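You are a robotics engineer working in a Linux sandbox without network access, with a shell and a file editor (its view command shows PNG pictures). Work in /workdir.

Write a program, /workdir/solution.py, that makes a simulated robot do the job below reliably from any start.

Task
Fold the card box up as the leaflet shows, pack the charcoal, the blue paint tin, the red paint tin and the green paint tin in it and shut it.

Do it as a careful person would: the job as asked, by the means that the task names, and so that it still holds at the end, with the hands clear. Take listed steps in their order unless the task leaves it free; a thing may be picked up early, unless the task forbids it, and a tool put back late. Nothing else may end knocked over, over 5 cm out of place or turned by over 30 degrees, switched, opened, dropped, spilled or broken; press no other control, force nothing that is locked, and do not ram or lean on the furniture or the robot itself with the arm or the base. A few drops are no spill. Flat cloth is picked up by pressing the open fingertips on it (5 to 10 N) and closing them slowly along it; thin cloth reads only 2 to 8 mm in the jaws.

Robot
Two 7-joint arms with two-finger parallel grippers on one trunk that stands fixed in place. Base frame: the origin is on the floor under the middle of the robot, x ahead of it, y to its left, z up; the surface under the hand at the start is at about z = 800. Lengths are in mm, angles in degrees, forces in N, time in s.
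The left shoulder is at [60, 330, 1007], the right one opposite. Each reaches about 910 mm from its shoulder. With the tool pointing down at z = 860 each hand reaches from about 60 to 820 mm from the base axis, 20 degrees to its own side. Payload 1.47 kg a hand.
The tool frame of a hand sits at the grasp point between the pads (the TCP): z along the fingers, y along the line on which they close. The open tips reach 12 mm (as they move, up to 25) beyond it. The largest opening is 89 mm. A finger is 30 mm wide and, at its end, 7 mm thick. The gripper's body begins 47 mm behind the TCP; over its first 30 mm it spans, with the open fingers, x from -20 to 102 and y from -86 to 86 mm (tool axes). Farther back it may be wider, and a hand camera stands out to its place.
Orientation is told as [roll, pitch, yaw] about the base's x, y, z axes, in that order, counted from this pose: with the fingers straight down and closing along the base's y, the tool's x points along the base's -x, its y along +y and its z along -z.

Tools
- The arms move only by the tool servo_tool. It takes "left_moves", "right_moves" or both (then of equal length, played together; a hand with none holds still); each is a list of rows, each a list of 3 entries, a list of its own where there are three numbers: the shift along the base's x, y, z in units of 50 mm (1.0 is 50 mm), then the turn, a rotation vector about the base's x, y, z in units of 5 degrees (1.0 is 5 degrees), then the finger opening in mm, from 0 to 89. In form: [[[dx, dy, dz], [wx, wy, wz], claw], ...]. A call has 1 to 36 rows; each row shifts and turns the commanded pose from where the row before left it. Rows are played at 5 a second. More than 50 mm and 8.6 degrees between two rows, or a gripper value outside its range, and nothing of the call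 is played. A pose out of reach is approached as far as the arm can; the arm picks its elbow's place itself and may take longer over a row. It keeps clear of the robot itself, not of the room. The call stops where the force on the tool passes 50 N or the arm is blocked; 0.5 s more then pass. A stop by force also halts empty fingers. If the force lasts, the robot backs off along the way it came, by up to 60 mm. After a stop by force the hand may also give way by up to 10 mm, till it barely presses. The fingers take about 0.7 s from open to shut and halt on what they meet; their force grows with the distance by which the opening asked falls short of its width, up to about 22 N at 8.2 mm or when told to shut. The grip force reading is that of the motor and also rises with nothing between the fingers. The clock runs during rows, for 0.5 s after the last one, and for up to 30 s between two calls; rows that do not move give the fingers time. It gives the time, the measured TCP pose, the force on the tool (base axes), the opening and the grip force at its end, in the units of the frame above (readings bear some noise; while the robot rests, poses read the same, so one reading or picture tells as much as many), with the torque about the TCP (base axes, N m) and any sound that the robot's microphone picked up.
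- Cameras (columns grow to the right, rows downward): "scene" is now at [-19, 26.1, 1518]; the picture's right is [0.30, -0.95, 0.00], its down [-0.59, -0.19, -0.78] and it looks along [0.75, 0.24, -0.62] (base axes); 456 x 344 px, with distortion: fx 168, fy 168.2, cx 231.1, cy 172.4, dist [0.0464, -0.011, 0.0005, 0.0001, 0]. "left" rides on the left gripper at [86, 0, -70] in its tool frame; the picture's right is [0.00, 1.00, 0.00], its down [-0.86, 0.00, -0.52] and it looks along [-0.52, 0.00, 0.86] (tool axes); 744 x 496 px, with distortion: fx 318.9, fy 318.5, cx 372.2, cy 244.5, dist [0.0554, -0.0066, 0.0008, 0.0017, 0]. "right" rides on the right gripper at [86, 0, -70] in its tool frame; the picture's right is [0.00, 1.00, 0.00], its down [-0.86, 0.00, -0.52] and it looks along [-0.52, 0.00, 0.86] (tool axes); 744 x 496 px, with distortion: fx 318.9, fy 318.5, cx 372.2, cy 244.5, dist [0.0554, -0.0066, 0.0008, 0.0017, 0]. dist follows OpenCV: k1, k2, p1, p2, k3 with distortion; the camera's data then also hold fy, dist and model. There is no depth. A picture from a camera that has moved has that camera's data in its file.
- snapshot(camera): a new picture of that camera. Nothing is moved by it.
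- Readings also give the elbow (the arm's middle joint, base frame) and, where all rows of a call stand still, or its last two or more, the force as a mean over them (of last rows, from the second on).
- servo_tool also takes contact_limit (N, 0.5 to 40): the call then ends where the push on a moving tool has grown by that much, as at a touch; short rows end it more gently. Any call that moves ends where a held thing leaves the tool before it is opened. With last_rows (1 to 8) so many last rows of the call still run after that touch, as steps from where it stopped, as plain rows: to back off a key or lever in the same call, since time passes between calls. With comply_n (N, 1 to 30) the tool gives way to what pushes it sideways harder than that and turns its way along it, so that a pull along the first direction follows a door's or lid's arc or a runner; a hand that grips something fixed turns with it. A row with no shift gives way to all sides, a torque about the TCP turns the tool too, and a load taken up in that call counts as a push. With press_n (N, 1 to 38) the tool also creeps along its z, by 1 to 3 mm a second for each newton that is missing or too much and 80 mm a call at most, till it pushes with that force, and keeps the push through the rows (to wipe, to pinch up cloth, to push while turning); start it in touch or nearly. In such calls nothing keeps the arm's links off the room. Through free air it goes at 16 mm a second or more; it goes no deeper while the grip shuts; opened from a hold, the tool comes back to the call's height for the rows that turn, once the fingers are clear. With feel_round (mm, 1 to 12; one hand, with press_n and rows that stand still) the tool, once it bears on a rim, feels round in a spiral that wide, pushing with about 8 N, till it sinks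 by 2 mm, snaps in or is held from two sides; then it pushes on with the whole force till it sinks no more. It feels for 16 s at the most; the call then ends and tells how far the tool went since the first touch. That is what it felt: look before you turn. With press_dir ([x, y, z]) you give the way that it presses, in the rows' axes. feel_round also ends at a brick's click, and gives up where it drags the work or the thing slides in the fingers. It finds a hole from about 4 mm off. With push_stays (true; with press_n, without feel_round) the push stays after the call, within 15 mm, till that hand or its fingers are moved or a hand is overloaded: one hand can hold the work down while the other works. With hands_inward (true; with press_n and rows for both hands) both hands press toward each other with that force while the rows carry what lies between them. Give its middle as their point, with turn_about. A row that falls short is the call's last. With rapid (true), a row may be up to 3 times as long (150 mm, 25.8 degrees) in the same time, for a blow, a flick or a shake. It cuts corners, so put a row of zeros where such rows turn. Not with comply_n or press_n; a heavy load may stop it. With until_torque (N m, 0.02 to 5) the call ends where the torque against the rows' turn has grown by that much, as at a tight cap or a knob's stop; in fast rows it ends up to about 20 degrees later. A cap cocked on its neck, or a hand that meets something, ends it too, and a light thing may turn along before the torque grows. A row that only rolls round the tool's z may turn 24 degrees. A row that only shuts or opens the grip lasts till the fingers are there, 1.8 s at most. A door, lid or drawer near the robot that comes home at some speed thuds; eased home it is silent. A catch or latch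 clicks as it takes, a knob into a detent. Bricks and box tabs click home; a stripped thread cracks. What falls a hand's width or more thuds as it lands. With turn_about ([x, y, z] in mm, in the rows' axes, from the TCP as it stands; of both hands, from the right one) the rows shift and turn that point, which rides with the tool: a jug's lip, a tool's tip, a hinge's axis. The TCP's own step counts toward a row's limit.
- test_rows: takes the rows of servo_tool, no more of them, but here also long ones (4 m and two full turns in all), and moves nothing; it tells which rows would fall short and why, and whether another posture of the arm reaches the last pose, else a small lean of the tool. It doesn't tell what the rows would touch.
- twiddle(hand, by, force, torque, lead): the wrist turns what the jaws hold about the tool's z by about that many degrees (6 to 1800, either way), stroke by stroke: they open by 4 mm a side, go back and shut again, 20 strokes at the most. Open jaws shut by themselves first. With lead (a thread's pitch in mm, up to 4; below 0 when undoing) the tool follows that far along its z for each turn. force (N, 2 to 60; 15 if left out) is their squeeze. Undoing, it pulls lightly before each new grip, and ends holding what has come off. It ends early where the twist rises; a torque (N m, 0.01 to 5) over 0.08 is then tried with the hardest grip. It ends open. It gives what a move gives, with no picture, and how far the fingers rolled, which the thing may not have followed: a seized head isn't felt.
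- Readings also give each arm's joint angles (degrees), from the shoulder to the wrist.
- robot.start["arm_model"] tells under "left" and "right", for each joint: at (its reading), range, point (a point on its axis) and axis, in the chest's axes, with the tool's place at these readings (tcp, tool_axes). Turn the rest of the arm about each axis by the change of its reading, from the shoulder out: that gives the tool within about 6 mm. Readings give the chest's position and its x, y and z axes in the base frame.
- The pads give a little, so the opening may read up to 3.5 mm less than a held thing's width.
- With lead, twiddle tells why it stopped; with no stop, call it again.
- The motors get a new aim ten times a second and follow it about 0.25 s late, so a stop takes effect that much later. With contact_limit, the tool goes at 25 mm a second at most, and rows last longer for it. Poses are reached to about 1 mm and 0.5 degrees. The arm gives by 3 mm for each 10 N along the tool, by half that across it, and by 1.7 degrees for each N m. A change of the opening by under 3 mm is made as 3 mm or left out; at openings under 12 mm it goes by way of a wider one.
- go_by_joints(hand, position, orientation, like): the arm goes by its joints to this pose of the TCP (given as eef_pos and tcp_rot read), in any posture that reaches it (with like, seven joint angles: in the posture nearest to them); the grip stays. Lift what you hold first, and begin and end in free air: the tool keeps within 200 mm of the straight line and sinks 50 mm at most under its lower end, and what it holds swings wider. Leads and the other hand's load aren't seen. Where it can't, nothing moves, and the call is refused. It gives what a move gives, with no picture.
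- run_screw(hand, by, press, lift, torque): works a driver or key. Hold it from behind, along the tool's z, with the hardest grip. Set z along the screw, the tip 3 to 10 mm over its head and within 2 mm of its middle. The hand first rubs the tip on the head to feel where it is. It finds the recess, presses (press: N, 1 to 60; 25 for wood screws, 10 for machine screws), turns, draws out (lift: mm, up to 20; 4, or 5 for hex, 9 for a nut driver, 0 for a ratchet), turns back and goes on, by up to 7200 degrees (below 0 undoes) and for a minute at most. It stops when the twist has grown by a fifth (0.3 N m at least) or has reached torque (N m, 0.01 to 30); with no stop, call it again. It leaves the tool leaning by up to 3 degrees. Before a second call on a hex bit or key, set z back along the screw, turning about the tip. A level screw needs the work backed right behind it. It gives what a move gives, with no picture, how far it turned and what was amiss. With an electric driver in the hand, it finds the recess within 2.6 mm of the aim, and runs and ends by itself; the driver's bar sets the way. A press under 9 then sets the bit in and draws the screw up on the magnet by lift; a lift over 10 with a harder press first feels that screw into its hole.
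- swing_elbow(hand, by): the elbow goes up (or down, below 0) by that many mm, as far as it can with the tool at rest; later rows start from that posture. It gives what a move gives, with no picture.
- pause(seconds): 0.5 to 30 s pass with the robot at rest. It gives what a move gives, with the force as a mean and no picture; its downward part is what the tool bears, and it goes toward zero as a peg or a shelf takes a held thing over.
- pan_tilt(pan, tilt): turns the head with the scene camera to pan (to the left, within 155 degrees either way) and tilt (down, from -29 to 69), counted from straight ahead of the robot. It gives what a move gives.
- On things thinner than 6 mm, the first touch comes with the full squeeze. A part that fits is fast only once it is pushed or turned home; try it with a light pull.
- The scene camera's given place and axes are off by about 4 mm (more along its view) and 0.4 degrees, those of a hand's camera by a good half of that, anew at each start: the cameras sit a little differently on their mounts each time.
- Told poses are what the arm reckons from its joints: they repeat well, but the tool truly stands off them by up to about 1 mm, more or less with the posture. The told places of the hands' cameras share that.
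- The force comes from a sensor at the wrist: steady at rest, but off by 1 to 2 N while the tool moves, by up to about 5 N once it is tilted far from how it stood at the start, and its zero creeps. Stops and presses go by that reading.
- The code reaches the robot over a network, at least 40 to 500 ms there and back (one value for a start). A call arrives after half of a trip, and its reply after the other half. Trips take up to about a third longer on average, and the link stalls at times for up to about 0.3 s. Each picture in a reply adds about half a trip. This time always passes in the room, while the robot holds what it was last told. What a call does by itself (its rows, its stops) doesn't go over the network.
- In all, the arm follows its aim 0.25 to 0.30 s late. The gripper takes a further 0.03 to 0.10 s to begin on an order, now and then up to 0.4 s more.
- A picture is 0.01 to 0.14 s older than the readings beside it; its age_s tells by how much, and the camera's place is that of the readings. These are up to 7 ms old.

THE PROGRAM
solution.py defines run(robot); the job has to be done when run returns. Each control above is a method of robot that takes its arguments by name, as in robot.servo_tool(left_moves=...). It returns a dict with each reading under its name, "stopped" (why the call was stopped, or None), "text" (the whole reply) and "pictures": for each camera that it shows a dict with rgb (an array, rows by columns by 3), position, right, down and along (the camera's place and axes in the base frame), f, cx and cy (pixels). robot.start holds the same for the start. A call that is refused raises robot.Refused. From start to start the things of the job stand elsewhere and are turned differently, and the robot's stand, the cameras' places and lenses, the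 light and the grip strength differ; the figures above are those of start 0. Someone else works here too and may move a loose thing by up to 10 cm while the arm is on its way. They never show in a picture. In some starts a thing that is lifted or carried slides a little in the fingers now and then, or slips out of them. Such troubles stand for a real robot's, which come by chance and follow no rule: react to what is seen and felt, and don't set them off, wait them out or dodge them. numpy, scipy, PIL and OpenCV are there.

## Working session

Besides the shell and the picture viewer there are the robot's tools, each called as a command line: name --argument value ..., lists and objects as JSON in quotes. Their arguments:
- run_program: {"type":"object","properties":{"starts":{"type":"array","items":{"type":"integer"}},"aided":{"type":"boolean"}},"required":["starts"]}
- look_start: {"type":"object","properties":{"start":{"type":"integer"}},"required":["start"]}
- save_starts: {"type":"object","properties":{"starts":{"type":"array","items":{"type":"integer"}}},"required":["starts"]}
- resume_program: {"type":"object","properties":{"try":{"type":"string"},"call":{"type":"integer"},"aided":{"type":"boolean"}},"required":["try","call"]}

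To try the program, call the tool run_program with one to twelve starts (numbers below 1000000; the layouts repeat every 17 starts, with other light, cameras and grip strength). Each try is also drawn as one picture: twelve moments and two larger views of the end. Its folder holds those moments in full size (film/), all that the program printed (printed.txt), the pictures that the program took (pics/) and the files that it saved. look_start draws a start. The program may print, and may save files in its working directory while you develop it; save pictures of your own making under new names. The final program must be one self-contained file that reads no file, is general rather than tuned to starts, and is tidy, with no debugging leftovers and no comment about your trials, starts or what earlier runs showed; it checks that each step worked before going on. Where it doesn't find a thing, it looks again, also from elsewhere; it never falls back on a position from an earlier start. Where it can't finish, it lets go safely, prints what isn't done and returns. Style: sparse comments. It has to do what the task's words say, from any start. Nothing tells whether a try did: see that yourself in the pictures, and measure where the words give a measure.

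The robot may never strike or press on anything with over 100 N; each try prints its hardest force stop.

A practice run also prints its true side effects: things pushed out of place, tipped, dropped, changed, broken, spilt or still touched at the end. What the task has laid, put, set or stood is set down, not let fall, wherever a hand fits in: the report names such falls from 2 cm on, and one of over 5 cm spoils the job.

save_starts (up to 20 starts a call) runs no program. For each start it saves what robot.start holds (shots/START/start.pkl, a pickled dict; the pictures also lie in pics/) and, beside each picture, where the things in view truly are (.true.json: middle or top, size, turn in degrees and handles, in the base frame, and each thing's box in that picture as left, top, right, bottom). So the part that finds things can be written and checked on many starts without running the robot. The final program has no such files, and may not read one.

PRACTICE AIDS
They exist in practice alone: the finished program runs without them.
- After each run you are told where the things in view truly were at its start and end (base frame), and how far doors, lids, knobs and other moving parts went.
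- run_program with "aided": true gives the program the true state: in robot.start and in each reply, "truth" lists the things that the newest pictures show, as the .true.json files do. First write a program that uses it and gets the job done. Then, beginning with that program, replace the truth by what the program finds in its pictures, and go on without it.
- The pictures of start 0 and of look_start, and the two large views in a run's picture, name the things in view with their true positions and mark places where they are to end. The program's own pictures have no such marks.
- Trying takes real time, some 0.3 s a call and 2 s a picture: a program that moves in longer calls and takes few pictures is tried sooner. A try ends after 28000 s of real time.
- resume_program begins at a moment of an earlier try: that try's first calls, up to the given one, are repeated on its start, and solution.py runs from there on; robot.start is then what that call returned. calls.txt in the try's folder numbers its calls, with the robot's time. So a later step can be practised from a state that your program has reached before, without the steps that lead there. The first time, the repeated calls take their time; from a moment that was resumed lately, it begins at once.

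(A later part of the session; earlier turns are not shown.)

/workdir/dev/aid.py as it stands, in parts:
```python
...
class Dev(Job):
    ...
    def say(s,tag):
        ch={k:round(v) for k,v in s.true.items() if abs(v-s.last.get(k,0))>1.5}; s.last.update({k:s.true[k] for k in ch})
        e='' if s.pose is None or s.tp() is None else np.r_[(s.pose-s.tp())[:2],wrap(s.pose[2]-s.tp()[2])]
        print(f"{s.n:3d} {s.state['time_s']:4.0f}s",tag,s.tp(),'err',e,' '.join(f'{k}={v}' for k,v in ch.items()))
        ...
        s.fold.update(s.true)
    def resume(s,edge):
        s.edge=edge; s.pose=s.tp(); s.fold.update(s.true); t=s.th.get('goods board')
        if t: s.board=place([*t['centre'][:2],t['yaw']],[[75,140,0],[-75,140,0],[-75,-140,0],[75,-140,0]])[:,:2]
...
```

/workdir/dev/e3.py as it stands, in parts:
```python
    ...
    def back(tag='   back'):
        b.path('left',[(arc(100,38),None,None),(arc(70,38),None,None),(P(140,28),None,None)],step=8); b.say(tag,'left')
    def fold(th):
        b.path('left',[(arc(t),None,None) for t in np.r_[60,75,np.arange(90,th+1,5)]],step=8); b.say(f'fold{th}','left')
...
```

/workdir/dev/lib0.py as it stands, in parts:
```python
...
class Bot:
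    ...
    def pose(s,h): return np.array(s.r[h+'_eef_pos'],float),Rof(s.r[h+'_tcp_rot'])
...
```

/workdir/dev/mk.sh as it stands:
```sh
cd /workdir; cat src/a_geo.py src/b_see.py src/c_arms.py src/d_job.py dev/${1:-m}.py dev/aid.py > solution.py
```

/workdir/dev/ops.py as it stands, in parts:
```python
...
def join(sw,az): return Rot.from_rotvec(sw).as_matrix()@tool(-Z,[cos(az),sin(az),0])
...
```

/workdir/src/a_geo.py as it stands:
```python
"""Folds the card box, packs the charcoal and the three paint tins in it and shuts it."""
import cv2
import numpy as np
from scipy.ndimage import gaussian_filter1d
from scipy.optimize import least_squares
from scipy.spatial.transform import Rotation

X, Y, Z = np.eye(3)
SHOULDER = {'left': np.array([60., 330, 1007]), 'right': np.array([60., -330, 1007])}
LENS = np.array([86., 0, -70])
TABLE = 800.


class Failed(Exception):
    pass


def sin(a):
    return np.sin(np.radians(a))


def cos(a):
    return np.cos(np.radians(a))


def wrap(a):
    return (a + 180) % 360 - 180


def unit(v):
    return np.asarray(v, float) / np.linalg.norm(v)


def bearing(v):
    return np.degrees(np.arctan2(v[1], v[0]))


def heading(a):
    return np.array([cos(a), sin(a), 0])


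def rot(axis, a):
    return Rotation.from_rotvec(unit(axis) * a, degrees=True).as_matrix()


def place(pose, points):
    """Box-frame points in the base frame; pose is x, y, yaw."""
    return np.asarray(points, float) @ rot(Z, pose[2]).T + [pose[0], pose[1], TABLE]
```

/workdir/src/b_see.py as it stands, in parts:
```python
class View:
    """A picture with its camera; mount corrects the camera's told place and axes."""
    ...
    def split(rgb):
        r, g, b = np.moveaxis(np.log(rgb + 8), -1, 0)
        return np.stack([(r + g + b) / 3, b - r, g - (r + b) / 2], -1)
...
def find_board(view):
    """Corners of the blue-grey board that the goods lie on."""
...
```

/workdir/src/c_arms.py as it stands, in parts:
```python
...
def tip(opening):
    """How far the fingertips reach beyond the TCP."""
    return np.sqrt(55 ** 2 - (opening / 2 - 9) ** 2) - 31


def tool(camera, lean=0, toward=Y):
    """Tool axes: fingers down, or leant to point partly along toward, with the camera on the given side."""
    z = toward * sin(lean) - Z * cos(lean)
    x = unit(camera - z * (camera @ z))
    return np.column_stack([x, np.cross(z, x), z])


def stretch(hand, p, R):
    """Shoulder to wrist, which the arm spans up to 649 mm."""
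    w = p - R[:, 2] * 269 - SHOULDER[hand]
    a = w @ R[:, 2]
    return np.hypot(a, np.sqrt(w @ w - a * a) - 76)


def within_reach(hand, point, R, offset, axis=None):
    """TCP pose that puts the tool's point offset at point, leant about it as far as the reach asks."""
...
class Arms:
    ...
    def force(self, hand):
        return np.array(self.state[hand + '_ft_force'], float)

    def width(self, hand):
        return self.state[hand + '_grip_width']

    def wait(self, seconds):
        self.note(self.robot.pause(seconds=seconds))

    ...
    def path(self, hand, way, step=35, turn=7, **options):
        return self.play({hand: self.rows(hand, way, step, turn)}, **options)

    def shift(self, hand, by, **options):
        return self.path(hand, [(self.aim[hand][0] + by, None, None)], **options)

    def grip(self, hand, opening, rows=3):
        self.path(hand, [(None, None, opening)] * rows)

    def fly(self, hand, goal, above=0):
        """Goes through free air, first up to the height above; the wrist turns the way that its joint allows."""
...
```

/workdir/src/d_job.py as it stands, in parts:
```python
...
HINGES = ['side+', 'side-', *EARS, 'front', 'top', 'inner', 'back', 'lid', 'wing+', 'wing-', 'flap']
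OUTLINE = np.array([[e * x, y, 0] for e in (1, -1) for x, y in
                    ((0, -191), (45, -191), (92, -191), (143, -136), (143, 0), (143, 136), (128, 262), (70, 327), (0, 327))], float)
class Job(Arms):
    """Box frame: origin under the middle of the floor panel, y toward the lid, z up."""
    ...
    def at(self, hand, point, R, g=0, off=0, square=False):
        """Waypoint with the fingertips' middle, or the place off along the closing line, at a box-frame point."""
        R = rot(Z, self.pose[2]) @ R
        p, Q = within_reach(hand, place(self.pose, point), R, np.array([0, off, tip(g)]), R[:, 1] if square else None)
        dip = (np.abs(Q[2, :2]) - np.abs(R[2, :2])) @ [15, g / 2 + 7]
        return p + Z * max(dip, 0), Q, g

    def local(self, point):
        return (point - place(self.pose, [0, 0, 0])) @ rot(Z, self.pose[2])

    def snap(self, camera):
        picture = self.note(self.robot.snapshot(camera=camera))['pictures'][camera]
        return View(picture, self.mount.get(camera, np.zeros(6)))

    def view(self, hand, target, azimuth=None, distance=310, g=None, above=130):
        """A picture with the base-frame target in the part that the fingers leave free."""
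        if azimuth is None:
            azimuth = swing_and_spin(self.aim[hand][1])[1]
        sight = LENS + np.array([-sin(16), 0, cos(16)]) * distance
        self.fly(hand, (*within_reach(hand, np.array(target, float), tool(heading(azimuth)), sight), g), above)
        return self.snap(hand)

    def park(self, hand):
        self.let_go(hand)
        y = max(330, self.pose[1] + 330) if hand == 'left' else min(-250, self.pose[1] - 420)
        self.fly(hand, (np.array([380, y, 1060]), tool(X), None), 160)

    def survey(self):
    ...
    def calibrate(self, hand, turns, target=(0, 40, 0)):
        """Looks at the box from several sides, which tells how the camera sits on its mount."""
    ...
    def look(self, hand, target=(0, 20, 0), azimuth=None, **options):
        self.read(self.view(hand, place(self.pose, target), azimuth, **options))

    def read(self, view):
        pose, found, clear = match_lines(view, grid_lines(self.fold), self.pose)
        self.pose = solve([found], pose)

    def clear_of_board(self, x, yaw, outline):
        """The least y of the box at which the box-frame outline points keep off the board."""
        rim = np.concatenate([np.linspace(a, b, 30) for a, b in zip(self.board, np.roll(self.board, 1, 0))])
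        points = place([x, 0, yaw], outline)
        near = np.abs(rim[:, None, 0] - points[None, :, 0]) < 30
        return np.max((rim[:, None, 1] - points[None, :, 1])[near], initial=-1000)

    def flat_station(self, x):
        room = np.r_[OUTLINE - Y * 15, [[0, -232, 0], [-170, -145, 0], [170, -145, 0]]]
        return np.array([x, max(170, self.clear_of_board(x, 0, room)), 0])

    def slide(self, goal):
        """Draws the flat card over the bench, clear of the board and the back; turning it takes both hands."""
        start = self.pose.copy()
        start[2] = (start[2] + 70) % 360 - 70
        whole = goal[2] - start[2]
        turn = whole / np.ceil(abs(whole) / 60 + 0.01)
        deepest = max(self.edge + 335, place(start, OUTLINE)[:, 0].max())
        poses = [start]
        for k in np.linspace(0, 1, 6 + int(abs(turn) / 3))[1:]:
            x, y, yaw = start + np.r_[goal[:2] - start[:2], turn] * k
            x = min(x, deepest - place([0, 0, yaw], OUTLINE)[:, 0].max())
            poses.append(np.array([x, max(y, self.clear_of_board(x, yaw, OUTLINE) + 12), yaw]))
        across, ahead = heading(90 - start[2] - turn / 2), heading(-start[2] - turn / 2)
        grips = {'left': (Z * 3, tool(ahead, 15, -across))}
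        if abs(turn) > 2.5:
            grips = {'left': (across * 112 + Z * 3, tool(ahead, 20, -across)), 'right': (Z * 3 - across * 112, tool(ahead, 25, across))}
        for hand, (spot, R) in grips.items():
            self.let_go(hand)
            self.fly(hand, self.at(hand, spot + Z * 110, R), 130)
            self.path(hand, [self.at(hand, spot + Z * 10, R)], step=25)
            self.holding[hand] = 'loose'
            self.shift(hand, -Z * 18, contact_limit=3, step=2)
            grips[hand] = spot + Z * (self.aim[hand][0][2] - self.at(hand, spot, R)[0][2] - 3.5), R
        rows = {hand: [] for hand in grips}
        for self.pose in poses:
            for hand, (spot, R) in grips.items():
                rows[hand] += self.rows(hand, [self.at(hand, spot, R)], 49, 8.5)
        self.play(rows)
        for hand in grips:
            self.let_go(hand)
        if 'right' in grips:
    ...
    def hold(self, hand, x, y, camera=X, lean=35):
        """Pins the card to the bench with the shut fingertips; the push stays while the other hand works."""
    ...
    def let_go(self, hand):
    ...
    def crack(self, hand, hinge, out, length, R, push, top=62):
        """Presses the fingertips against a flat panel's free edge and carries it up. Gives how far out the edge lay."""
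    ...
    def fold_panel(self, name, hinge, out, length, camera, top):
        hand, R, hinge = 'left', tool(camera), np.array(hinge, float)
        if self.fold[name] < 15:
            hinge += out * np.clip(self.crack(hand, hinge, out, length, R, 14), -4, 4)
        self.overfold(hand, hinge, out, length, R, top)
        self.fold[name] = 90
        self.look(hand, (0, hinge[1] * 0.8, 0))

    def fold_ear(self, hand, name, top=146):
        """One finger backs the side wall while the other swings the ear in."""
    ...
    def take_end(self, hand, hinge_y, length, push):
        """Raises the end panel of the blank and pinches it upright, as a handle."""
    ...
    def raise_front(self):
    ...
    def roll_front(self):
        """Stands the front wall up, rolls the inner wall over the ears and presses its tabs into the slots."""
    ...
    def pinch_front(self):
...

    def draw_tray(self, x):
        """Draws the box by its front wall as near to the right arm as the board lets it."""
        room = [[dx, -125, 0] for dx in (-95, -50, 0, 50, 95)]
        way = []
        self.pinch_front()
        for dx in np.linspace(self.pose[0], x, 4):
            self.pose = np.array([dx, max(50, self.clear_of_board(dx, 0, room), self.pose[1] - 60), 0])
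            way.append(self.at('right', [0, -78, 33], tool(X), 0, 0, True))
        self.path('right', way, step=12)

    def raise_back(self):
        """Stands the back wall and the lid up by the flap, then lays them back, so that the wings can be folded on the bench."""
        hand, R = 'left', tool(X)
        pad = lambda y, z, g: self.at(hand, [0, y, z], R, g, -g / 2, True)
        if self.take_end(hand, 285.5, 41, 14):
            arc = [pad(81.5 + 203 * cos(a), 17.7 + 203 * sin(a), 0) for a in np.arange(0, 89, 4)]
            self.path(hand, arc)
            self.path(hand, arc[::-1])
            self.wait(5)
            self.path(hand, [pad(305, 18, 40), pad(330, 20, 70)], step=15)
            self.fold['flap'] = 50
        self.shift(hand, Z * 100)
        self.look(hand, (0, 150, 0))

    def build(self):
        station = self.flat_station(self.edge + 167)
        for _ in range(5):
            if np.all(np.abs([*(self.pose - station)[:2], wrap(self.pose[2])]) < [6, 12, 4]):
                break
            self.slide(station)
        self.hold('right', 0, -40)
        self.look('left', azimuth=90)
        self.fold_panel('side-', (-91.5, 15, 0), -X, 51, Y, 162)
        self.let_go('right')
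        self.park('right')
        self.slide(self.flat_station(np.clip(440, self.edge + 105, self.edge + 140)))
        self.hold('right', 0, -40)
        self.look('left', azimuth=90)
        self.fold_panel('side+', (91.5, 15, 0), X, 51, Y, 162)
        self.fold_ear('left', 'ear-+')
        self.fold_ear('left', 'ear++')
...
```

run_program --starts '[3,16,10]' --aided true

```text
start 3: the program ran to its end; ended at 195 s after 93 calls; force stops 0; side effects: none; picture: runs/051_start3/film.png
truly, at the start (base frame, mm): card box middle [604.0, 293.0, 801.0], turned 170.0 degrees; charcoal middle [566.0, -135.0, 819.0], turned -86.0 degrees; card box inside top [604.0, 292.0, 803.0], turned 170.0 degrees; blue paint tin middle [766.0, -97.0, 819.0], turned -99.0 degrees; red paint tin middle [704.0, -168.0, 819.0], turned -84.0 degrees; green paint tin middle [642.0, -99.0, 819.0], turned -69.0 degrees; card box right lid wing middle [462.0, 103.0, 801.0], turned to 0.0 degrees (shut 90.0, open 0.0); card box right back ear middle [471.0, 209.0, 801.0], turned to 0.0 degrees (shut 90.0, open 0.0); card box lid flap middle [551.0, -9.0, 801.0], turned to 0.0 degrees (shut 90.0, open 0.0); card box right side middle [489.0, 314.0, 801.0], turned to -0.0 degrees (shut 90.0, open 0.0); card box lid middle [568.0, 87.0, 801.0], turned to 0.0 degrees (shut 90.0, open 0.0); card box back wall middle [586.0, 188.0, 801.0], turned to -0.0 degrees (shut 90.0, open 0.0); goods board middle [666.0, -134.0, 804.0], turned -89.0 degrees
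truly, at the end (base frame, mm): card box middle [638.0, 171.0, 802.0], turned 4.0 degrees; charcoal middle [566.0, -135.0, 819.0], turned -86.0 degrees; card box inside top [638.0, 173.0, 803.0], turned 4.0 degrees; blue paint tin middle [766.0, -97.0, 819.0], turned -99.0 degrees; red paint tin middle [704.0, -168.0, 819.0], turned -84.0 degrees; green paint tin middle [642.0, -99.0, 819.0], turned -69.0 degrees; card box back wall middle [632.0, 279.0, 801.0], turned to -0.0 degrees (shut 90.0, open 0.0); card box left side middle [521.0, 164.0, 802.0], turned to 0.0 degrees (shut 90.0, open 0.0); card box right side middle [755.0, 179.0, 802.0], turned to 0.0 degrees (shut 90.0, open 0.0); card box left back ear middle [515.0, 271.0, 802.0], turned to 0.0 degrees (shut 90.0, open 0.0); card box right back ear middle [748.0, 285.0, 802.0], turned to 0.1 degrees (shut 90.0, open 0.0); card box front wall middle [645.0, 64.0, 801.0], turned to -0.0 degrees (shut 90.0, open 0.0); card box lid middle [625.0, 380.0, 801.0], turned to 0.0 degrees (shut 90.0, open 0.0); card box wall top middle [647.0, 36.0, 802.0], turned to 0.0 degrees (shut 90.0, open 0.0); card box left front ear middle [528.0, 57.0, 802.0], turned to 0.0 degrees (shut 90.0, open 0.0); card box left lid wing middle [519.0, 377.0, 802.0], turned to 0.0 degrees (shut 90.0, open 0.0)
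truly, parts that move: card box right lid wing turns from 90 (shut) to 0 (open) degrees: 0 at the start, 0 to 0.1 on the way, 0.1 at the end; card box right back ear turns from 90 (shut) to 0 (open) degrees: 0 at the start, 0 to 0.1 on the way, 0.1 at the end; card box lid flap turns from 90 (shut) to 0 (open) degrees: 0 at the start, 0 to 0 on the way, -0 at the end; card box right side turns from 90 (shut) to 0 (open) degrees: -0 at the start, -0 to -0 on the way, 0 at the end; card box lid turns from 90 (shut) to 0 (open) degrees: 0 at the start, -0.5 to 0 on the way, 0 at the end; card box back wall turns from 90 (shut) to 0 (open) degrees: -0 at the start, -0 to 0.2 on the way, -0 at the end; card box right front ear turns from 90 (shut) to 0 (open) degrees: -0 at the start, -0 to -0 on the way, 0 at the end; card box front wall turns from 90 (shut) to 0 (open) degrees: -0 at the start, -0 to -0 on the way, -0 at the end
 18   38s survey  [604. 293. 170.] err [-0.5  0.5  0.1] 
468.0
[635. 172.   0.]
 31   67s slide  [600. 185. 124.] err [0. 0. 0.] 
 43   93s slide  [608. 174.  93.] err [0. 0. 0.] 
 55  118s slide  [611. 171.  61.] err [0. 0. 0.] 
 67  143s slide  [630. 172.  37.] err [0. 0. 0.] 
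 79  167s slide  [638. 170.  10.] err [0. 0. 0.] 
 93  195s slide  [638. 171.   4.] err [0. 0. 0.]

start 16: the program ran to its end; ended at 161 s after 76 calls; force stops 0; side effects: none; picture: runs/051_start16/film.png
truly, at the start (base frame, mm): card box middle [609.0, 304.0, 801.0], turned -41.0 degrees; charcoal middle [487.0, -5.0, 819.0], turned -106.0 degrees; card box inside top [610.0, 305.0, 803.0], turned -41.0 degrees; blue paint tin middle [688.0, -36.0, 819.0], turned -119.0 degrees; red paint tin middle [607.0, -82.0, 819.0], turned -104.0 degrees; green paint tin middle [570.0, 4.0, 819.0], turned -89.0 degrees; card box left front ear middle [450.0, 300.0, 801.0], turned to -0.0 degrees (shut 90.0, open 0.0); card box inner wall middle [501.0, 180.0, 801.0], turned to -0.0 degrees (shut 90.0, open 0.0); card box wall top middle [519.0, 201.0, 801.0], turned to -0.0 degrees (shut 90.0, open 0.0); card box left side middle [520.0, 381.0, 801.0], turned to 0.0 degrees (shut 90.0, open 0.0); card box front wall middle [538.0, 223.0, 801.0], turned to -0.0 degrees (shut 90.0, open 0.0); goods board middle [582.0, -37.0, 804.0], turned -109.0 degrees; card box left back ear middle [590.0, 461.0, 801.0], turned to 0.0 degrees (shut 90.0, open 0.0); card box right front ear middle [627.0, 146.0, 801.0], turned to -0.0 degrees (shut 90.0, open 0.0); card box back wall middle [679.0, 385.0, 801.0], turned to -0.0 degrees (shut 90.0, open 0.0); card box right side middle [697.0, 227.0, 801.0], turned to 0.0 degrees (shut 90.0, open 0.0)
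truly, at the end (base frame, mm): card box middle [590.0, 282.0, 802.0], turned -2.0 degrees; charcoal middle [487.0, -5.0, 819.0], turned -106.0 degrees; card box inside top [590.0, 284.0, 803.0], turned -2.0 degrees; blue paint tin middle [688.0, -36.0, 819.0], turned -119.0 degrees; red paint tin middle [607.0, -82.0, 819.0], turned -104.0 degrees; green paint tin middle [570.0, 4.0, 819.0], turned -89.0 degrees; card box back wall middle [593.0, 389.0, 801.0], turned to -0.0 degrees (shut 90.0, open 0.0); card box left side middle [473.0, 286.0, 802.0], turned to 0.0 degrees (shut 90.0, open 0.0); card box left back ear middle [476.0, 392.0, 802.0], turned to 0.0 degrees (shut 90.0, open 0.0); card box right side middle [707.0, 279.0, 802.0], turned to 0.0 degrees (shut 90.0, open 0.0); card box right back ear middle [710.0, 385.0, 802.0], turned to 0.0 degrees (shut 90.0, open 0.0); card box lid middle [596.0, 491.0, 801.0], turned to 0.0 degrees (shut 90.0, open 0.0); card box front wall middle [587.0, 175.0, 801.0], turned to -0.0 degrees (shut 90.0, open 0.0); card box wall top middle [586.0, 146.0, 802.0], turned to 0.0 degrees (shut 90.0, open 0.0); card box left lid wing middle [490.0, 498.0, 802.0], turned to 0.0 degrees (shut 90.0, open 0.0); card box left front ear middle [470.0, 178.0, 802.0], turned to 0.0 degrees (shut 90.0, open 0.0)
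truly, parts that move: card box left front ear turns from 90 (shut) to 0 (open) degrees: -0 at the start, -0 to -0 on the way, 0 at the end; card box inner wall turns from 90 (shut) to 0 (open) degrees: -0 at the start, -0 to -0 on the way, 0 at the end; card box wall top turns from 90 (shut) to 0 (open) degrees: -0 at the start, -0 to 0.1 on the way, 0 at the end; card box left side turns from 90 (shut) to 0 (open) degrees: 0 at the start, 0 to 0 on the way, 0 at the end; card box front wall turns from 90 (shut) to 0 (open) degrees: -0 at the start, -0 to -0 on the way, -0 at the end; card box left back ear turns from 90 (shut) to 0 (open) degrees: 0 at the start, 0 to 0 on the way, 0 at the end; card box right front ear turns from 90 (shut) to 0 (open) degrees: -0 at the start, -0 to -0 on the way, 0 at the end; card box back wall turns from 90 (shut) to 0 (open) degrees: -0 at the start, -0 to -0 on the way, -0 at the end
 16   37s survey  [609. 304. -41.] err [-0.9 -0.3 -0. ] 
420.0
[587.  282.2   0. ]
 28   64s slide  [596. 290. -12.] err [0. 0. 0.] 
 40   88s slide  [593. 285.  -5.] err [0. 0. 0.] 
 52  111s slide  [591. 283.  -4.] err [0. 0. 0.] 
 64  136s slide  [591. 284.  -3.] err [0. 0. 0.] 
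 76  161s slide  [590. 282.  -2.] err [0. 0. 0.]

start 10: the program ran to its end; ended at 108 s after 52 calls; force stops 0; side effects: none; picture: runs/051_start10/film.png
truly, at the start (base frame, mm): card box middle [665.0, 99.0, 801.0], turned 27.0 degrees; charcoal middle [672.0, -372.0, 819.0], turned 2.0 degrees; card box inside top [664.0, 100.0, 803.0], turned 27.0 degrees; blue paint tin middle [642.0, -171.0, 819.0], turned -11.0 degrees; red paint tin middle [711.0, -235.0, 819.0], turned 4.0 degrees; green paint tin middle [639.0, -295.0, 819.0], turned 19.0 degrees; goods board middle [675.0, -272.0, 804.0], turned -1.0 degrees; card box left back ear middle [512.0, 140.0, 801.0], turned to 0.0 degrees (shut 90.0, open 0.0); card box left side middle [560.0, 45.0, 801.0], turned to 0.0 degrees (shut 90.0, open 0.0); card box left lid wing middle [473.0, 239.0, 801.0], turned to 0.0 degrees (shut 90.0, open 0.0); card box left front ear middle [610.0, -50.0, 801.0], turned to -0.0 degrees (shut 90.0, open 0.0); tube tray middle [560.0, -650.0, 815.0], turned 90.0 degrees
truly, at the end (base frame, mm): card box middle [641.0, 168.0, 802.0], turned 2.0 degrees; card box inside top [640.0, 170.0, 803.0], turned 2.0 degrees; blue paint tin middle [642.0, -171.0, 819.0], turned -11.0 degrees; red paint tin middle [711.0, -235.0, 819.0], turned 4.0 degrees; green paint tin middle [639.0, -295.0, 819.0], turned 19.0 degrees; card box back wall middle [636.0, 275.0, 801.0], turned to -0.0 degrees (shut 90.0, open 0.0); card box left back ear middle [519.0, 270.0, 802.0], turned to 0.0 degrees (shut 90.0, open 0.0); card box left side middle [523.0, 164.0, 802.0], turned to 0.0 degrees (shut 90.0, open 0.0); card box right back ear middle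 [753.0, 279.0, 802.0], turned to 0.0 degrees (shut 90.0, open 0.0); card box right side middle [758.0, 173.0, 802.0], turned to 0.0 degrees (shut 90.0, open 0.0); card box lid middle [632.0, 377.0, 801.0], turned to 0.0 degrees (shut 90.0, open 0.0); card box front wall middle [645.0, 61.0, 801.0], turned to -0.0 degrees (shut 90.0, open 0.0); card box wall top middle [646.0, 32.0, 802.0], turned to 0.0 degrees (shut 90.0, open 0.0); card box left lid wing middle [525.0, 376.0, 802.0], turned to 0.0 degrees (shut 90.0, open 0.0); card box right lid wing middle [739.0, 385.0, 802.0], turned to 0.0 degrees (shut 90.0, open 0.0); card box left front ear middle [528.0, 56.0, 802.0], turned to 0.0 degrees (shut 90.0, open 0.0)
truly, parts that move: card box left back ear turns from 90 (shut) to 0 (open) degrees: 0 at the start, 0 to 0 on the way, 0 at the end; card box left side turns from 90 (shut) to 0 (open) degrees: 0 at the start, 0 to 0 on the way, 0 at the end; card box left lid wing turns from 90 (shut) to 0 (open) degrees: 0 at the start, 0 to 0 on the way, 0 at the end; card box left front ear turns from 90 (shut) to 0 (open) degrees: -0 at the start, -0 to -0 on the way, 0 at the end; card box lid flap turns from 90 (shut) to 0 (open) degrees: 0 at the start, 0 to 0 on the way, 0 at the end; card box lid turns from 90 (shut) to 0 (open) degrees: -0 at the start, -0 to -0 on the way, 0 at the end; card box back wall turns from 90 (shut) to 0 (open) degrees: -0 at the start, -0 to -0 on the way, -0 at the end; card box right lid wing turns from 90 (shut) to 0 (open) degrees: 0 at the start, 0 to 0 on the way, 0 at the end
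 16   33s survey  [665.  99.  27.] err [-1.1 -0.6  0.2] 
470.0
[637. 170.   0.]
 28   61s slide  [644. 159.   7.] err [0. 0. 0.] 
 40   84s slide  [641. 168.   3.] err [0. 0. 0.] 
 52  107s slide  [641. 168.   2.] err [0. 0. 0.]
```

```bash
cd /workdir && python3 - <<'E'
p='src/d_job.py'; s=open(p).read()
s=s.replace("""        turn = whole / np.ceil(abs(whole) / 60 + 0.01)
""","""        turn = np.clip(1.2 * whole + 2.5 * np.sign(whole), -65, 65) if abs(whole) > 2.5 else 0
""")
s=s.replace("""        if abs(turn) > 2.5:
            grips = {'left': (across * 112 + Z * 3, tool(ahead, 20, -across)), 'right': (Z * 3 - across * 112, tool(ahead, 25, across))}
""","""        if turn:
            arm = across * (112 if abs(across[0]) > 0.4 else 160)
            grips = {'left': (Z * 3 + arm, tool(ahead, 20, -across)), 'right': (Z * 3 - arm, tool(ahead, 25, across))}
""")
s=s.replace("[0][2] - 3.5), R","[0][2] - 4.5), R")
open(p,'w').write(s)
E
cat > dev/t1.py <<'E'
TRACE='hold crack take_end raise_back fold_panel'.split()
def main(s):
    s.snap('scene'); s.resume(420); s.say('start'); s.holding['right']='front'
    s.hold('right',0,45)
    s.look('left',(0,190,0),0)
    hand, R = 'left', tool(X)
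    pad = lambda y, z, g: s.at(hand, [0, y, z], R, g, -g / 2, True)
    def st(t): s.snap('scene'); s.say(t+' tilt %s'%s.th['card box']['tilt']); print('    ',s.force('left'),s.force('right'),s.width('left'))
    if s.take_end(hand, 285.5, 41, 14):
        st('pinched')
        arc = [pad(81.5 + 203 * cos(a), 17.7 + 203 * sin(a), 0) for a in np.arange(0, 89, 4)]
        s.path(hand, arc[:8]); st('30')
        s.path(hand, arc[8:]); st('up')
        s.path(hand, arc[::-1]); st('down')
        s.wait(5)
        s.path(hand, [pad(305, 18, 40), pad(330, 20, 70)], step=15); st('rel')
        s.shift(hand, Z * 100); st('rel')
        s.let_go('right'); s.wait(3); st('free')
E
sh dev/mk.sh t1
```

```text
(no output)
```

resume_program --try "049_start13" --call 184 --aided true

```text
start 13: the program ran to its end; ended at 475 s after 35 calls; force stops 0; side effects: none; picture: runs/052_start13/film.png
truly, at the start (base frame, mm): card box middle [584.0, 289.0, 801.0], turned 13.0 degrees; charcoal middle [689.0, 17.0, 819.0], turned 164.0 degrees; card box inside top [584.0, 291.0, 803.0], turned 13.0 degrees; blue paint tin middle [656.0, -183.0, 819.0], turned 151.0 degrees; red paint tin middle [610.0, -102.0, 819.0], turned 166.0 degrees; green paint tin middle [697.0, -66.0, 819.0], turned -179.0 degrees; goods board middle [656.0, -77.0, 804.0], turned 161.0 degrees; card box left front ear middle [496.0, 157.0, 801.0], turned to -0.0 degrees (shut 90.0, open 0.0); card box left side middle [470.0, 262.0, 801.0], turned to 0.0 degrees (shut 90.0, open 0.0); card box left back ear middle [446.0, 365.0, 801.0], turned to 0.0 degrees (shut 90.0, open 0.0); card box inner wall middle [623.0, 129.0, 801.0], turned to -0.0 degrees (shut 90.0, open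 0.0); card box front wall middle [609.0, 185.0, 801.0], turned to -0.0 degrees (shut 90.0, open 0.0); card box wall top middle [616.0, 156.0, 801.0], turned to -0.0 degrees (shut 90.0, open 0.0); rinsing jar middle [770.0, -320.0, 850.0], turned 90.0 degrees; tube tray middle [510.0, -500.0, 815.0], turned 90.0 degrees
truly, at the end (base frame, mm): card box middle [574.0, 200.0, 801.0], turned 0.0 degrees; charcoal middle [689.0, 17.0, 819.0], turned 164.0 degrees; card box inside top [574.0, 202.0, 803.0], turned 0.0 degrees; blue paint tin middle [656.0, -183.0, 819.0], turned 151.0 degrees; red paint tin middle [610.0, -102.0, 819.0], turned 166.0 degrees; green paint tin middle [697.0, -66.0, 819.0], turned -179.0 degrees; card box lid flap middle [573.0, 498.0, 826.0], turned to 50.9 degrees (shut 90.0, open 0.0); card box left back ear middle [511.0, 280.0, 827.0], turned to 86.3 degrees (shut 90.0, open 0.0); card box right back ear middle [637.0, 281.0, 827.0], turned to 86.0 degrees (shut 90.0, open 0.0); card box wall top middle [575.0, 122.0, 853.0], turned to 80.7 degrees (shut 90.0, open 0.0); card box left side middle [483.0, 200.0, 827.0], turned to 90.2 degrees (shut 90.0, open 0.0); card box right side middle [666.0, 201.0, 827.0], turned to 89.8 degrees (shut 90.0, open 0.0); card box inner wall middle [575.0, 125.0, 828.0], turned to 98.4 degrees (shut 90.0, open 0.0); card box back wall middle [574.0, 307.0, 803.0], turned to 3.0 degrees (shut 90.0, open 0.0); card box front wall middle [575.0, 118.0, 827.0], turned to 89.5 degrees (shut 90.0, open 0.0); card box lid middle [573.0, 409.0, 807.0], turned to -1.2 degrees (shut 90.0, open 0.0)
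truly, parts that move: card box left front ear turns from 90 (shut) to 0 (open) degrees: -0 at the start, -66.2 to 155.2 on the way, 89.6 at the end; card box left side turns from 90 (shut) to 0 (open) degrees: 0 at the start, 0 to 157.1 on the way, 90.2 at the end; card box left back ear turns from 90 (shut) to 0 (open) degrees: 0 at the start, -66.1 to 146.2 on the way, 86.3 at the end; card box inner wall turns from 90 (shut) to 0 (open) degrees: -0 at the start, -0.7 to 109.8 on the way, 98.4 at the end; card box front wall turns from 90 (shut) to 0 (open) degrees: -0 at the start, -0.1 to 90 on the way, 89.5 at the end; card box wall top turns from 90 (shut) to 0 (open) degrees: -0 at the start, -0 to 97.5 on the way, 80.7 at the end; card box lid flap turns from 90 (shut) to 0 (open) degrees: 0 at the start, -0.3 to 89.9 on the way, 50.9 at the end; card box left lid wing turns from 90 (shut) to 0 (open) degrees: 0 at the start, 0 to 0 on the way, 0 at the end
  1  408s start [576. 204.   0.] err [0. 0. 0.] top=81 inner=100 front=90 ear+-=90 ear--=90 side-=90 side+=90 ear-+=86 ear++=86
  6  418s hold right 0 [578. 205.   0.] err [-2. -1.  0.] 
 18  441s crack left -> -0.6 [579. 204.   0.] err [-1.  1.  0.] flap=29
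 20  446s take_end left [579. 204.   0.] err [-1.   0.4  0. ] flap=90
 21  446s pinched tilt 0 [579. 204.   0.] err [-1.   0.4  0. ] 
     [-3.  -0.5  5.5] [-2.5 -3.4 31. ] 3.1
 23  449s 30 tilt 0 [579. 204.   0.] err [-1.   0.4  0. ] back=16 flap=60 lid=14
     [3.2 2.2 0.3] [-2.7 -3.7 31.4] 3.1
 25  452s up tilt 0 [579. 205.   1.] err [-1.  -0.6 -1. ] ear-+=89 ear++=89 back=78 flap=0 lid=12
     [3.9 1.2 3.4] [-2.2 -2.9 30.8] 3.1
 27  458s down tilt 0 [579. 205.   0.] err [-1.  -0.6  0. ] ear-+=86 ear++=86 back=0 flap=90 lid=-1
     [-2.4  1.3  5.4] [-2.2 -2.8 30.9] 3.1
 30  466s rel tilt 0 [579. 205.   0.] err [-1.  -0.6  0. ] back=2 flap=51
     [ 0.5 -0.1  0.4] [-2.1 -2.8 30.8] 69.9
 32  468s rel tilt 0 [579. 205.   0.] err [-1.  -0.6  0. ] 
     [ 0.4 -0.1  0.1] [-1.4 -1.9 30.5] 69.9
 35  474s free tilt 0 [574. 200.   0.] err [4.  4.4 0. ] 
     [ 0.5 -0.1  0.3] [-0.1  0.  -0.2] 69.9
```

```bash
cd /workdir
cat > dev/lay3.py <<'E'
import sys,json,glob; sys.path.insert(0,'.')
exec(''.join(open(f'src/{n}.py').read() for n in ('a_geo','b_see','c_arms','d_job')))
E=[320,420,320,470,320,320,270,270,370,420,470,420,320,420,370,370,420]
for k in range(17):
    th={}
    for f in glob.glob(f'shots/{k}/pics/*.true.json'): th.update({t['name']:t for t in json.load(open(f))['things']})
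    j=Job.__new__(Job); t=th.get('goods board')
    if not t:
        import pickle
        st=pickle.load(open(f'shots/{k}/start.pkl','rb')); b=find_board(View(st['pictures']['scene']))
        if b is None: print(k,'no board'); continue
        j.board=b
    else: j.board=place([*t['centre'][:2],t['yaw']],[[75,140,0],[-75,140,0],[-75,-140,0],[75,-140,0]])[:,:2]
    j.edge=E[k]; A=j.flat_station(j.edge+167); B=j.flat_station(np.clip(440,j.edge+105,j.edge+140))
    x=j.edge+155; y=max(50,j.clear_of_board(x,0,[[dx,-125,0] for dx in (-95,-50,0,50,95)]))
    d=lambda x,y:round(np.hypot(x-60,y+330))
    far=max(d(*th[n]['centre'][:2]) for n in th if 'tin' in n or n=='charcoal')
    print(k,j.edge,A[:2].round(),B[:2].round(),(x,round(y)),'R lid',d(x,y+165),'R tray',d(x+53,y+45),'front',d(B[0],B[1]-60),'goods',far, 'Lwing+',round(np.hypot(x+149-60,y+220-330)))
E
python3 dev/lay3.py
```

```text
0 no board
1 420 [587. 188.] [525 170] (575, 92) R lid 781 R tray 735 front 640 goods 675 Lwing+ 664
2 320 [487. 251.] [440. 251.] (475, 144) R lid 762 R tray 699 front 645 goods 672 Lwing+ 565
3 470 [637. 173.] [575. 172.] (625, 67) R lid 797 R tray 760 front 679 goods 743 Lwing+ 715
4 320 [487 170] [440 170] (475, 50) R lid 685 R tray 632 front 581 goods 557 Lwing+ 567
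5 320 [487 170] [440 170] (475, 83) R lid 711 R tray 655 front 581 goods 565 Lwing+ 565
6 270 [437 170] [410 170] (425, 50) R lid 656 R tray 596 front 562 goods 556 Lwing+ 517
7 270 [437. 238.] [410. 238.] (425, 131) R lid 725 R tray 656 front 617 goods 482 Lwing+ 514
8 370 [537. 247.] [475. 205.] (525, 159) R lid 803 R tray 744 front 631 goods 723 Lwing+ 616
9 420 [587 170] [525 170] (575, 50) R lid 750 R tray 709 front 640 goods 617 Lwing+ 667
10 470 [637 170] [575 170] (625, 50) R lid 785 R tray 750 front 677 goods 658 Lwing+ 717
11 420 [587 170] [525 170] (575, 50) R lid 750 R tray 709 front 640 goods 593 Lwing+ 667
12 320 [487. 271.] [440. 271.] (475, 164) R lid 779 R tray 714 front 661 goods 549 Lwing+ 567
13 420 [587. 286.] [525. 286.] (575, 205) R lid 869 R tray 812 front 725 goods 718 Lwing+ 671
14 370 [537. 268.] [475. 227.] (525, 180) R lid 820 R tray 759 front 647 goods 724 Lwing+ 618
15 370 [537. 232.] [475. 234.] (525, 127) R lid 777 R tray 721 front 653 goods 569 Lwing+ 614
16 420 [587. 285.] [525. 302.] (575, 204) R lid 869 R tray 811 front 737 goods 693 Lwing+ 671
```

```bash
cd /workdir && python3 - <<'E'
p='src/d_job.py'; s=open(p).read()
s=s.replace("""            hinge += out * np.clip(self.crack(hand, hinge, out, length, R, 14), -4, 4)
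""","""            hinge += out * np.clip(self.crack(hand, hinge - Y * 29 * abs(out[0]), out, length, R, 14), -4, 4)
""")
old=s[s.index("    def draw_tray"):]
new='''    def draw_tray(self, x):
        """Draws the box by its front wall as near to the right arm as the board lets it."""
        room = [[dx, -102, 0] for dx in (-80, -40, 0, 40, 80)]
        start, way = self.pose.copy(), []
        self.pinch_front()
        for k in np.linspace(0, 1, 9)[1:]:
            dx, y, yaw = start + np.r_[x - start[0], 50 - start[1], -wrap(start[2])] * k
            self.pose = np.array([dx, max(y, self.clear_of_board(dx, yaw, room)), yaw])
            way.append(self.at('right', [0, -78, 33], tool(X), 0, 0, True))
        self.path('right', way, step=12)

    def raise_back(self):
        """Stands the back wall and the lid up by the flap, then lays them back, so that the wings can be folded on the bench."""
        hand, R = 'left', tool(X)
        pad = lambda y, z, g: self.at(hand, [0, y, z], R, g, -g / 2, True)
        if self.take_end(hand, 285.5, 41, 14):
            arc = [pad(81.5 + 203 * cos(a), 17.7 + 203 * sin(a), 0) for a in np.arange(0, 93, 4)]
            self.path(hand, arc)
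            self.path(hand, arc[::-1])
            self.wait(5)
            self.path(hand, [pad(305, 18, 40), pad(330, 20, 70)], step=15)
            self.fold['flap'] = 50
        self.shift(hand, Z * 100)
        self.look(hand, (0, 150, 0))

    def raise_lid(self):
        """Stands the lid up by a wing and lets it lean back."""
        hand, R = 'left', tool(-Y, 30, -Y)

        def grasp(a, g, back=0):
            Q = rot(X, a)
            return self.at(hand, np.array([0, 81.5, 1.5]) + Q @ (np.array([86.5, 165, 14]) - R[:, 2] * back), Q @ R, g)
        self.fly(hand, grasp(0, 34, 110), 150)
        self.path(hand, [grasp(0, 34), grasp(0, 0)] + [(None, None, 0)] * 3, step=20)
        if self.width(hand) > 1.2:
            self.path(hand, [grasp(a, 0) for a in np.arange(4, 89, 4)])
            self.wait(6)
            self.path(hand, [grasp(a, 0) for a in np.arange(84, 47, -4)])
            self.path(hand, [grasp(48, 34)] * 2 + [grasp(48, 34, 70)], step=12)
        else:
            self.path(hand, [grasp(0, 34), grasp(0, 34, 110)], step=20)
        self.look(hand, (0, 150, 30), 0, above=230)

    def pick(self, name, goods):
        """Takes a thing off the bench. Gives the lean of the tool, which has to be kept for setting it down."""
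        hand, (spot, along), width = 'right', goods[name], GOODS[name][0]
        away = bearing(spot - SHOULDER[hand])
        others = [p + heading(a or 0) * k for n, (p, a) in goods.items() if n != name for k in ([0] if a is None else range(-40, 41, 20))]

        def cost(camera):
            pads = [spot + heading(camera + 90) * e * (width / 2 + 17) + heading(camera) * k for e in (1, -1) for k in (-12, 0, 12)]
            gap = min([np.linalg.norm((pad - other)[:2]) for pad in pads for other in others], default=99)
            return abs(wrap(camera - away)) + 30 * max(0, 38 - gap)
        camera = heading(min(away + np.arange(-90, 90, 10) if along is None else (along, along + 180), key=cost))
        seat, pads = place(self.pose, [*GOODS[name][1], 8]), Z * tip(width)
        for lean in range(0, 26, 2):
            R, Q = tool(camera, lean, camera), rot(Z, self.pose[2]) @ tool(X, lean, X)
            if max(stretch(hand, spot + Z * 40 - R @ pads, R), stretch(hand, seat - Q @ pads, Q)) < 634:
                break
        else:
            lean = 0
        over = lambda z, g: (*within_reach(hand, spot + Z * (z + 15 * sin(lean)), tool(camera, lean, camera), pads), g)
        self.fly(hand, over(90, width + 22), 130)
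        self.path(hand, [over(25, width + 22), over(3.5, width + 22)], step=25)
        self.grip(hand, width - 5)
        self.shift(hand, Z * 32, step=12)
        return lean

    def put(self, name, lean):
        hand, (width, seat) = 'right', GOODS[name]
        R = tool(X, lean, X)
        over = lambda x, y, z: self.at(hand, [x, y, z + 15 * sin(lean)], R, width)[:2] + (width - 5,)
        self.fly(hand, over(seat[0], -135, 48))
        self.path(hand, [over(seat[0], -125, 70), over(*seat, 70), over(*seat, 18)], step=18)
        self.shift(hand, -Z * 18, contact_limit=3, step=2)
        self.grip(hand, width + 6, 2)
        self.shift(hand, Z * 100, step=25)

    def pack(self, name):
        goods = self.find_goods(name)
        self.put(name, self.pick(name, goods))
        self.look('right', (0, 0, 0), 0)

    def shut(self):
        """The left hand swings the lid over from behind; the right one steadies the box and tucks the flap in."""
        R, Q = tool(-Y, 55, -Y), tool(Y, 50, Y)

        def behind(back, lid, r=120):
            u = lambda a: np.array([0, cos(a), sin(a)])
            clear = 1.5 + 15 * abs(sin(back + lid + 55))
            return self.at('left', np.array([0, 81.5, 1.5]) + 51 * u(back) + r * u(back + lid) - clear * u(back + lid + 90), R)
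        front = lambda y, z, g=0: self.at('right', [0, y, z], Q, g)
        self.pinch_front()
        self.fly('left', self.at('left', [0, 380, 170], R), 230)
        self.path('left', [self.at('left', [0, y, z], R) for y, z in ((350, 50), (320, 24), (272, 24))], step=20)
        self.path('left', [behind(a, 0, np.interp(a, [20, 60], [145, 120])) for a in np.arange(15, 91, 5)] + [behind(90, 12)], step=18)
        self.grip('right', 26, 2)
        self.holding['right'] = None
        self.path('right', [self.at('right', [0, y, z], tool(X), 26, 0, True) for y, z in ((-78, 62), (-140, 80))], step=15)
        self.fly('right', front(-135, 45, 60))
        self.path('right', [front(-93, 27, 60)], step=10)
        self.path('left', [behind(90, b) for b in np.arange(18, 69, 5)], step=10)
        self.path('right', [front(-120, 32, 60), front(-120, 70), front(-100, 68), front(-78, 68)], step=8)
        self.path('left', [behind(90, b) for b in (72, 75, 78)])
        self.path('right', [front(-120, 75), front(-120, 32, 60), front(-93, 27, 60)], step=15)
        rest = self.force('left')
        for b in (82, 86, 90, 92, 94, 96, 98):
            self.path('left', [behind(90, b, np.interp(b, [78, 90], [120, 135]))], step=6)
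            if np.linalg.norm(self.force('left') - rest) > 11:
                break
        self.wait(10)
        self.shift('left', Z * 20, step=4)
        self.shift('left', Z * 90)
        self.path('right', [front(-140, 60, 60), front(-170, 140, 60)])
        self.park('right')
        self.look('left', (0, 0, 50), 0)

    def build(self):
        station = self.flat_station(self.edge + 167)
        for _ in range(7):
            if np.all(np.abs([*(self.pose - station)[:2], wrap(self.pose[2])]) < [7, 12, 4]):
                break
            self.slide(station)
        self.hold('right', 0, -40)
        self.look('left', azimuth=90)
        self.fold_panel('side-', (-91.5, 15, 0), -X, 51, Y, 162)
        self.park('right')
        self.look('left', (0, 20, 0))
        self.slide(self.flat_station(np.clip(440, self.edge + 105, self.edge + 140)))
        self.hold('right', 0, -40)
        self.look('left', azimuth=90)
        self.fold_panel('side+', (91.5, 15, 0), X, 51, Y, 162)
        self.fold_ear('left', 'ear-+')
        self.fold_ear('left', 'ear++')
        self.park('left')
        self.let_go('right')
        self.look('right', (0, -60, 0))
        self.hold('right', -50, -112, Y)
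        self.look('left', (40, 30, 0), -60)
        self.fold_ear('left', 'ear+-')
        self.park('right')
        self.look('left', (0, 20, 0))
        self.hold('left', 0, 55)
        self.calibrate('right', (70, 0, -90), (0, -70, 0))
        self.look('right', (0, -70, 0))
        self.fold_ear('right', 'ear--')
        self.raise_front()
        self.roll_front()
        self.park('left')
        self.look('right', (0, 20, 0))
        self.draw_tray(self.edge + 155)
        self.hold('right', 0, 45)
        self.look('left', (0, 190, 0), 0)
        self.raise_back()
        self.let_go('right')
        self.look('left', (0, 150, 0), 0)
        self.park('left')
        self.hold('right', 0, 168, X, 40)
        self.look('left', (0, 240, 0), 90)
        self.fold_panel('wing-', (-87, 232, 0), -X, 41, Y, 162)
        self.fold_panel('wing+', (87, 232, 0), X, 41, Y, 162)
        self.fold_panel('flap', (0, 285.5, 0), Y, 41, X, 160)
        self.park('left')
        self.let_go('right')
        self.look('right', (0, 0, 0), 0)
        self.draw_tray(np.clip(470, self.edge + 110, self.edge + 155))
        self.look('left', (0, 190, 0), 0)
        self.raise_lid()
        self.park('left')
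        self.let_go('right')
        self.look('right', (0, 0, 0), 0)
        for name in GOODS:
            self.pack(name)
        self.shut()
        self.park('left')
'''
s=s.replace(old,new)
s=s.replace("OUTLINE = np","GOODS = {'charcoal': (36, (0, 45)), 'blue': (48, (52, -22)), 'red': (48, (0, -22)), 'green': (48, (-52, -22))}\nOUTLINE = np",1)
open(p,'w').write(s)
p='dev/aid.py'; s=open(p).read()
s=s.replace("    def resume(s,edge):","""    def find_goods(s,name):
        c=s.board.mean(0); s.view('right',[*c,809],0,330,89)
        out={}
        for n in GOODS:
            t=s.th[n if n=='charcoal' else n+' paint tin']; out[n]=(np.array([*t['centre'][:2],t['foot_top_z'][0]]),t['yaw'] if n=='charcoal' else None)
        if name!='charcoal':
            v=s.view('right',out[name][0],0,230,89)
        return out
    def resume(s,edge):""")
open(p,'w').write(s)
E
cat > dev/m.py <<'E'
TRACE='survey slide crack fold_panel fold_ear raise_front roll_front draw_tray raise_back raise_lid pack shut'.split()
def main(s):
    s.survey(); print(s.edge)
    s.build(); s.snap('scene'); print({n:(s.local(s.th[n]['centre']).round().tolist(),s.th[n]['tilt']) for n in s.th if 'tin' in n or n=='charcoal'})
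E
sh dev/mk.sh m
```

```text
(no output)
```

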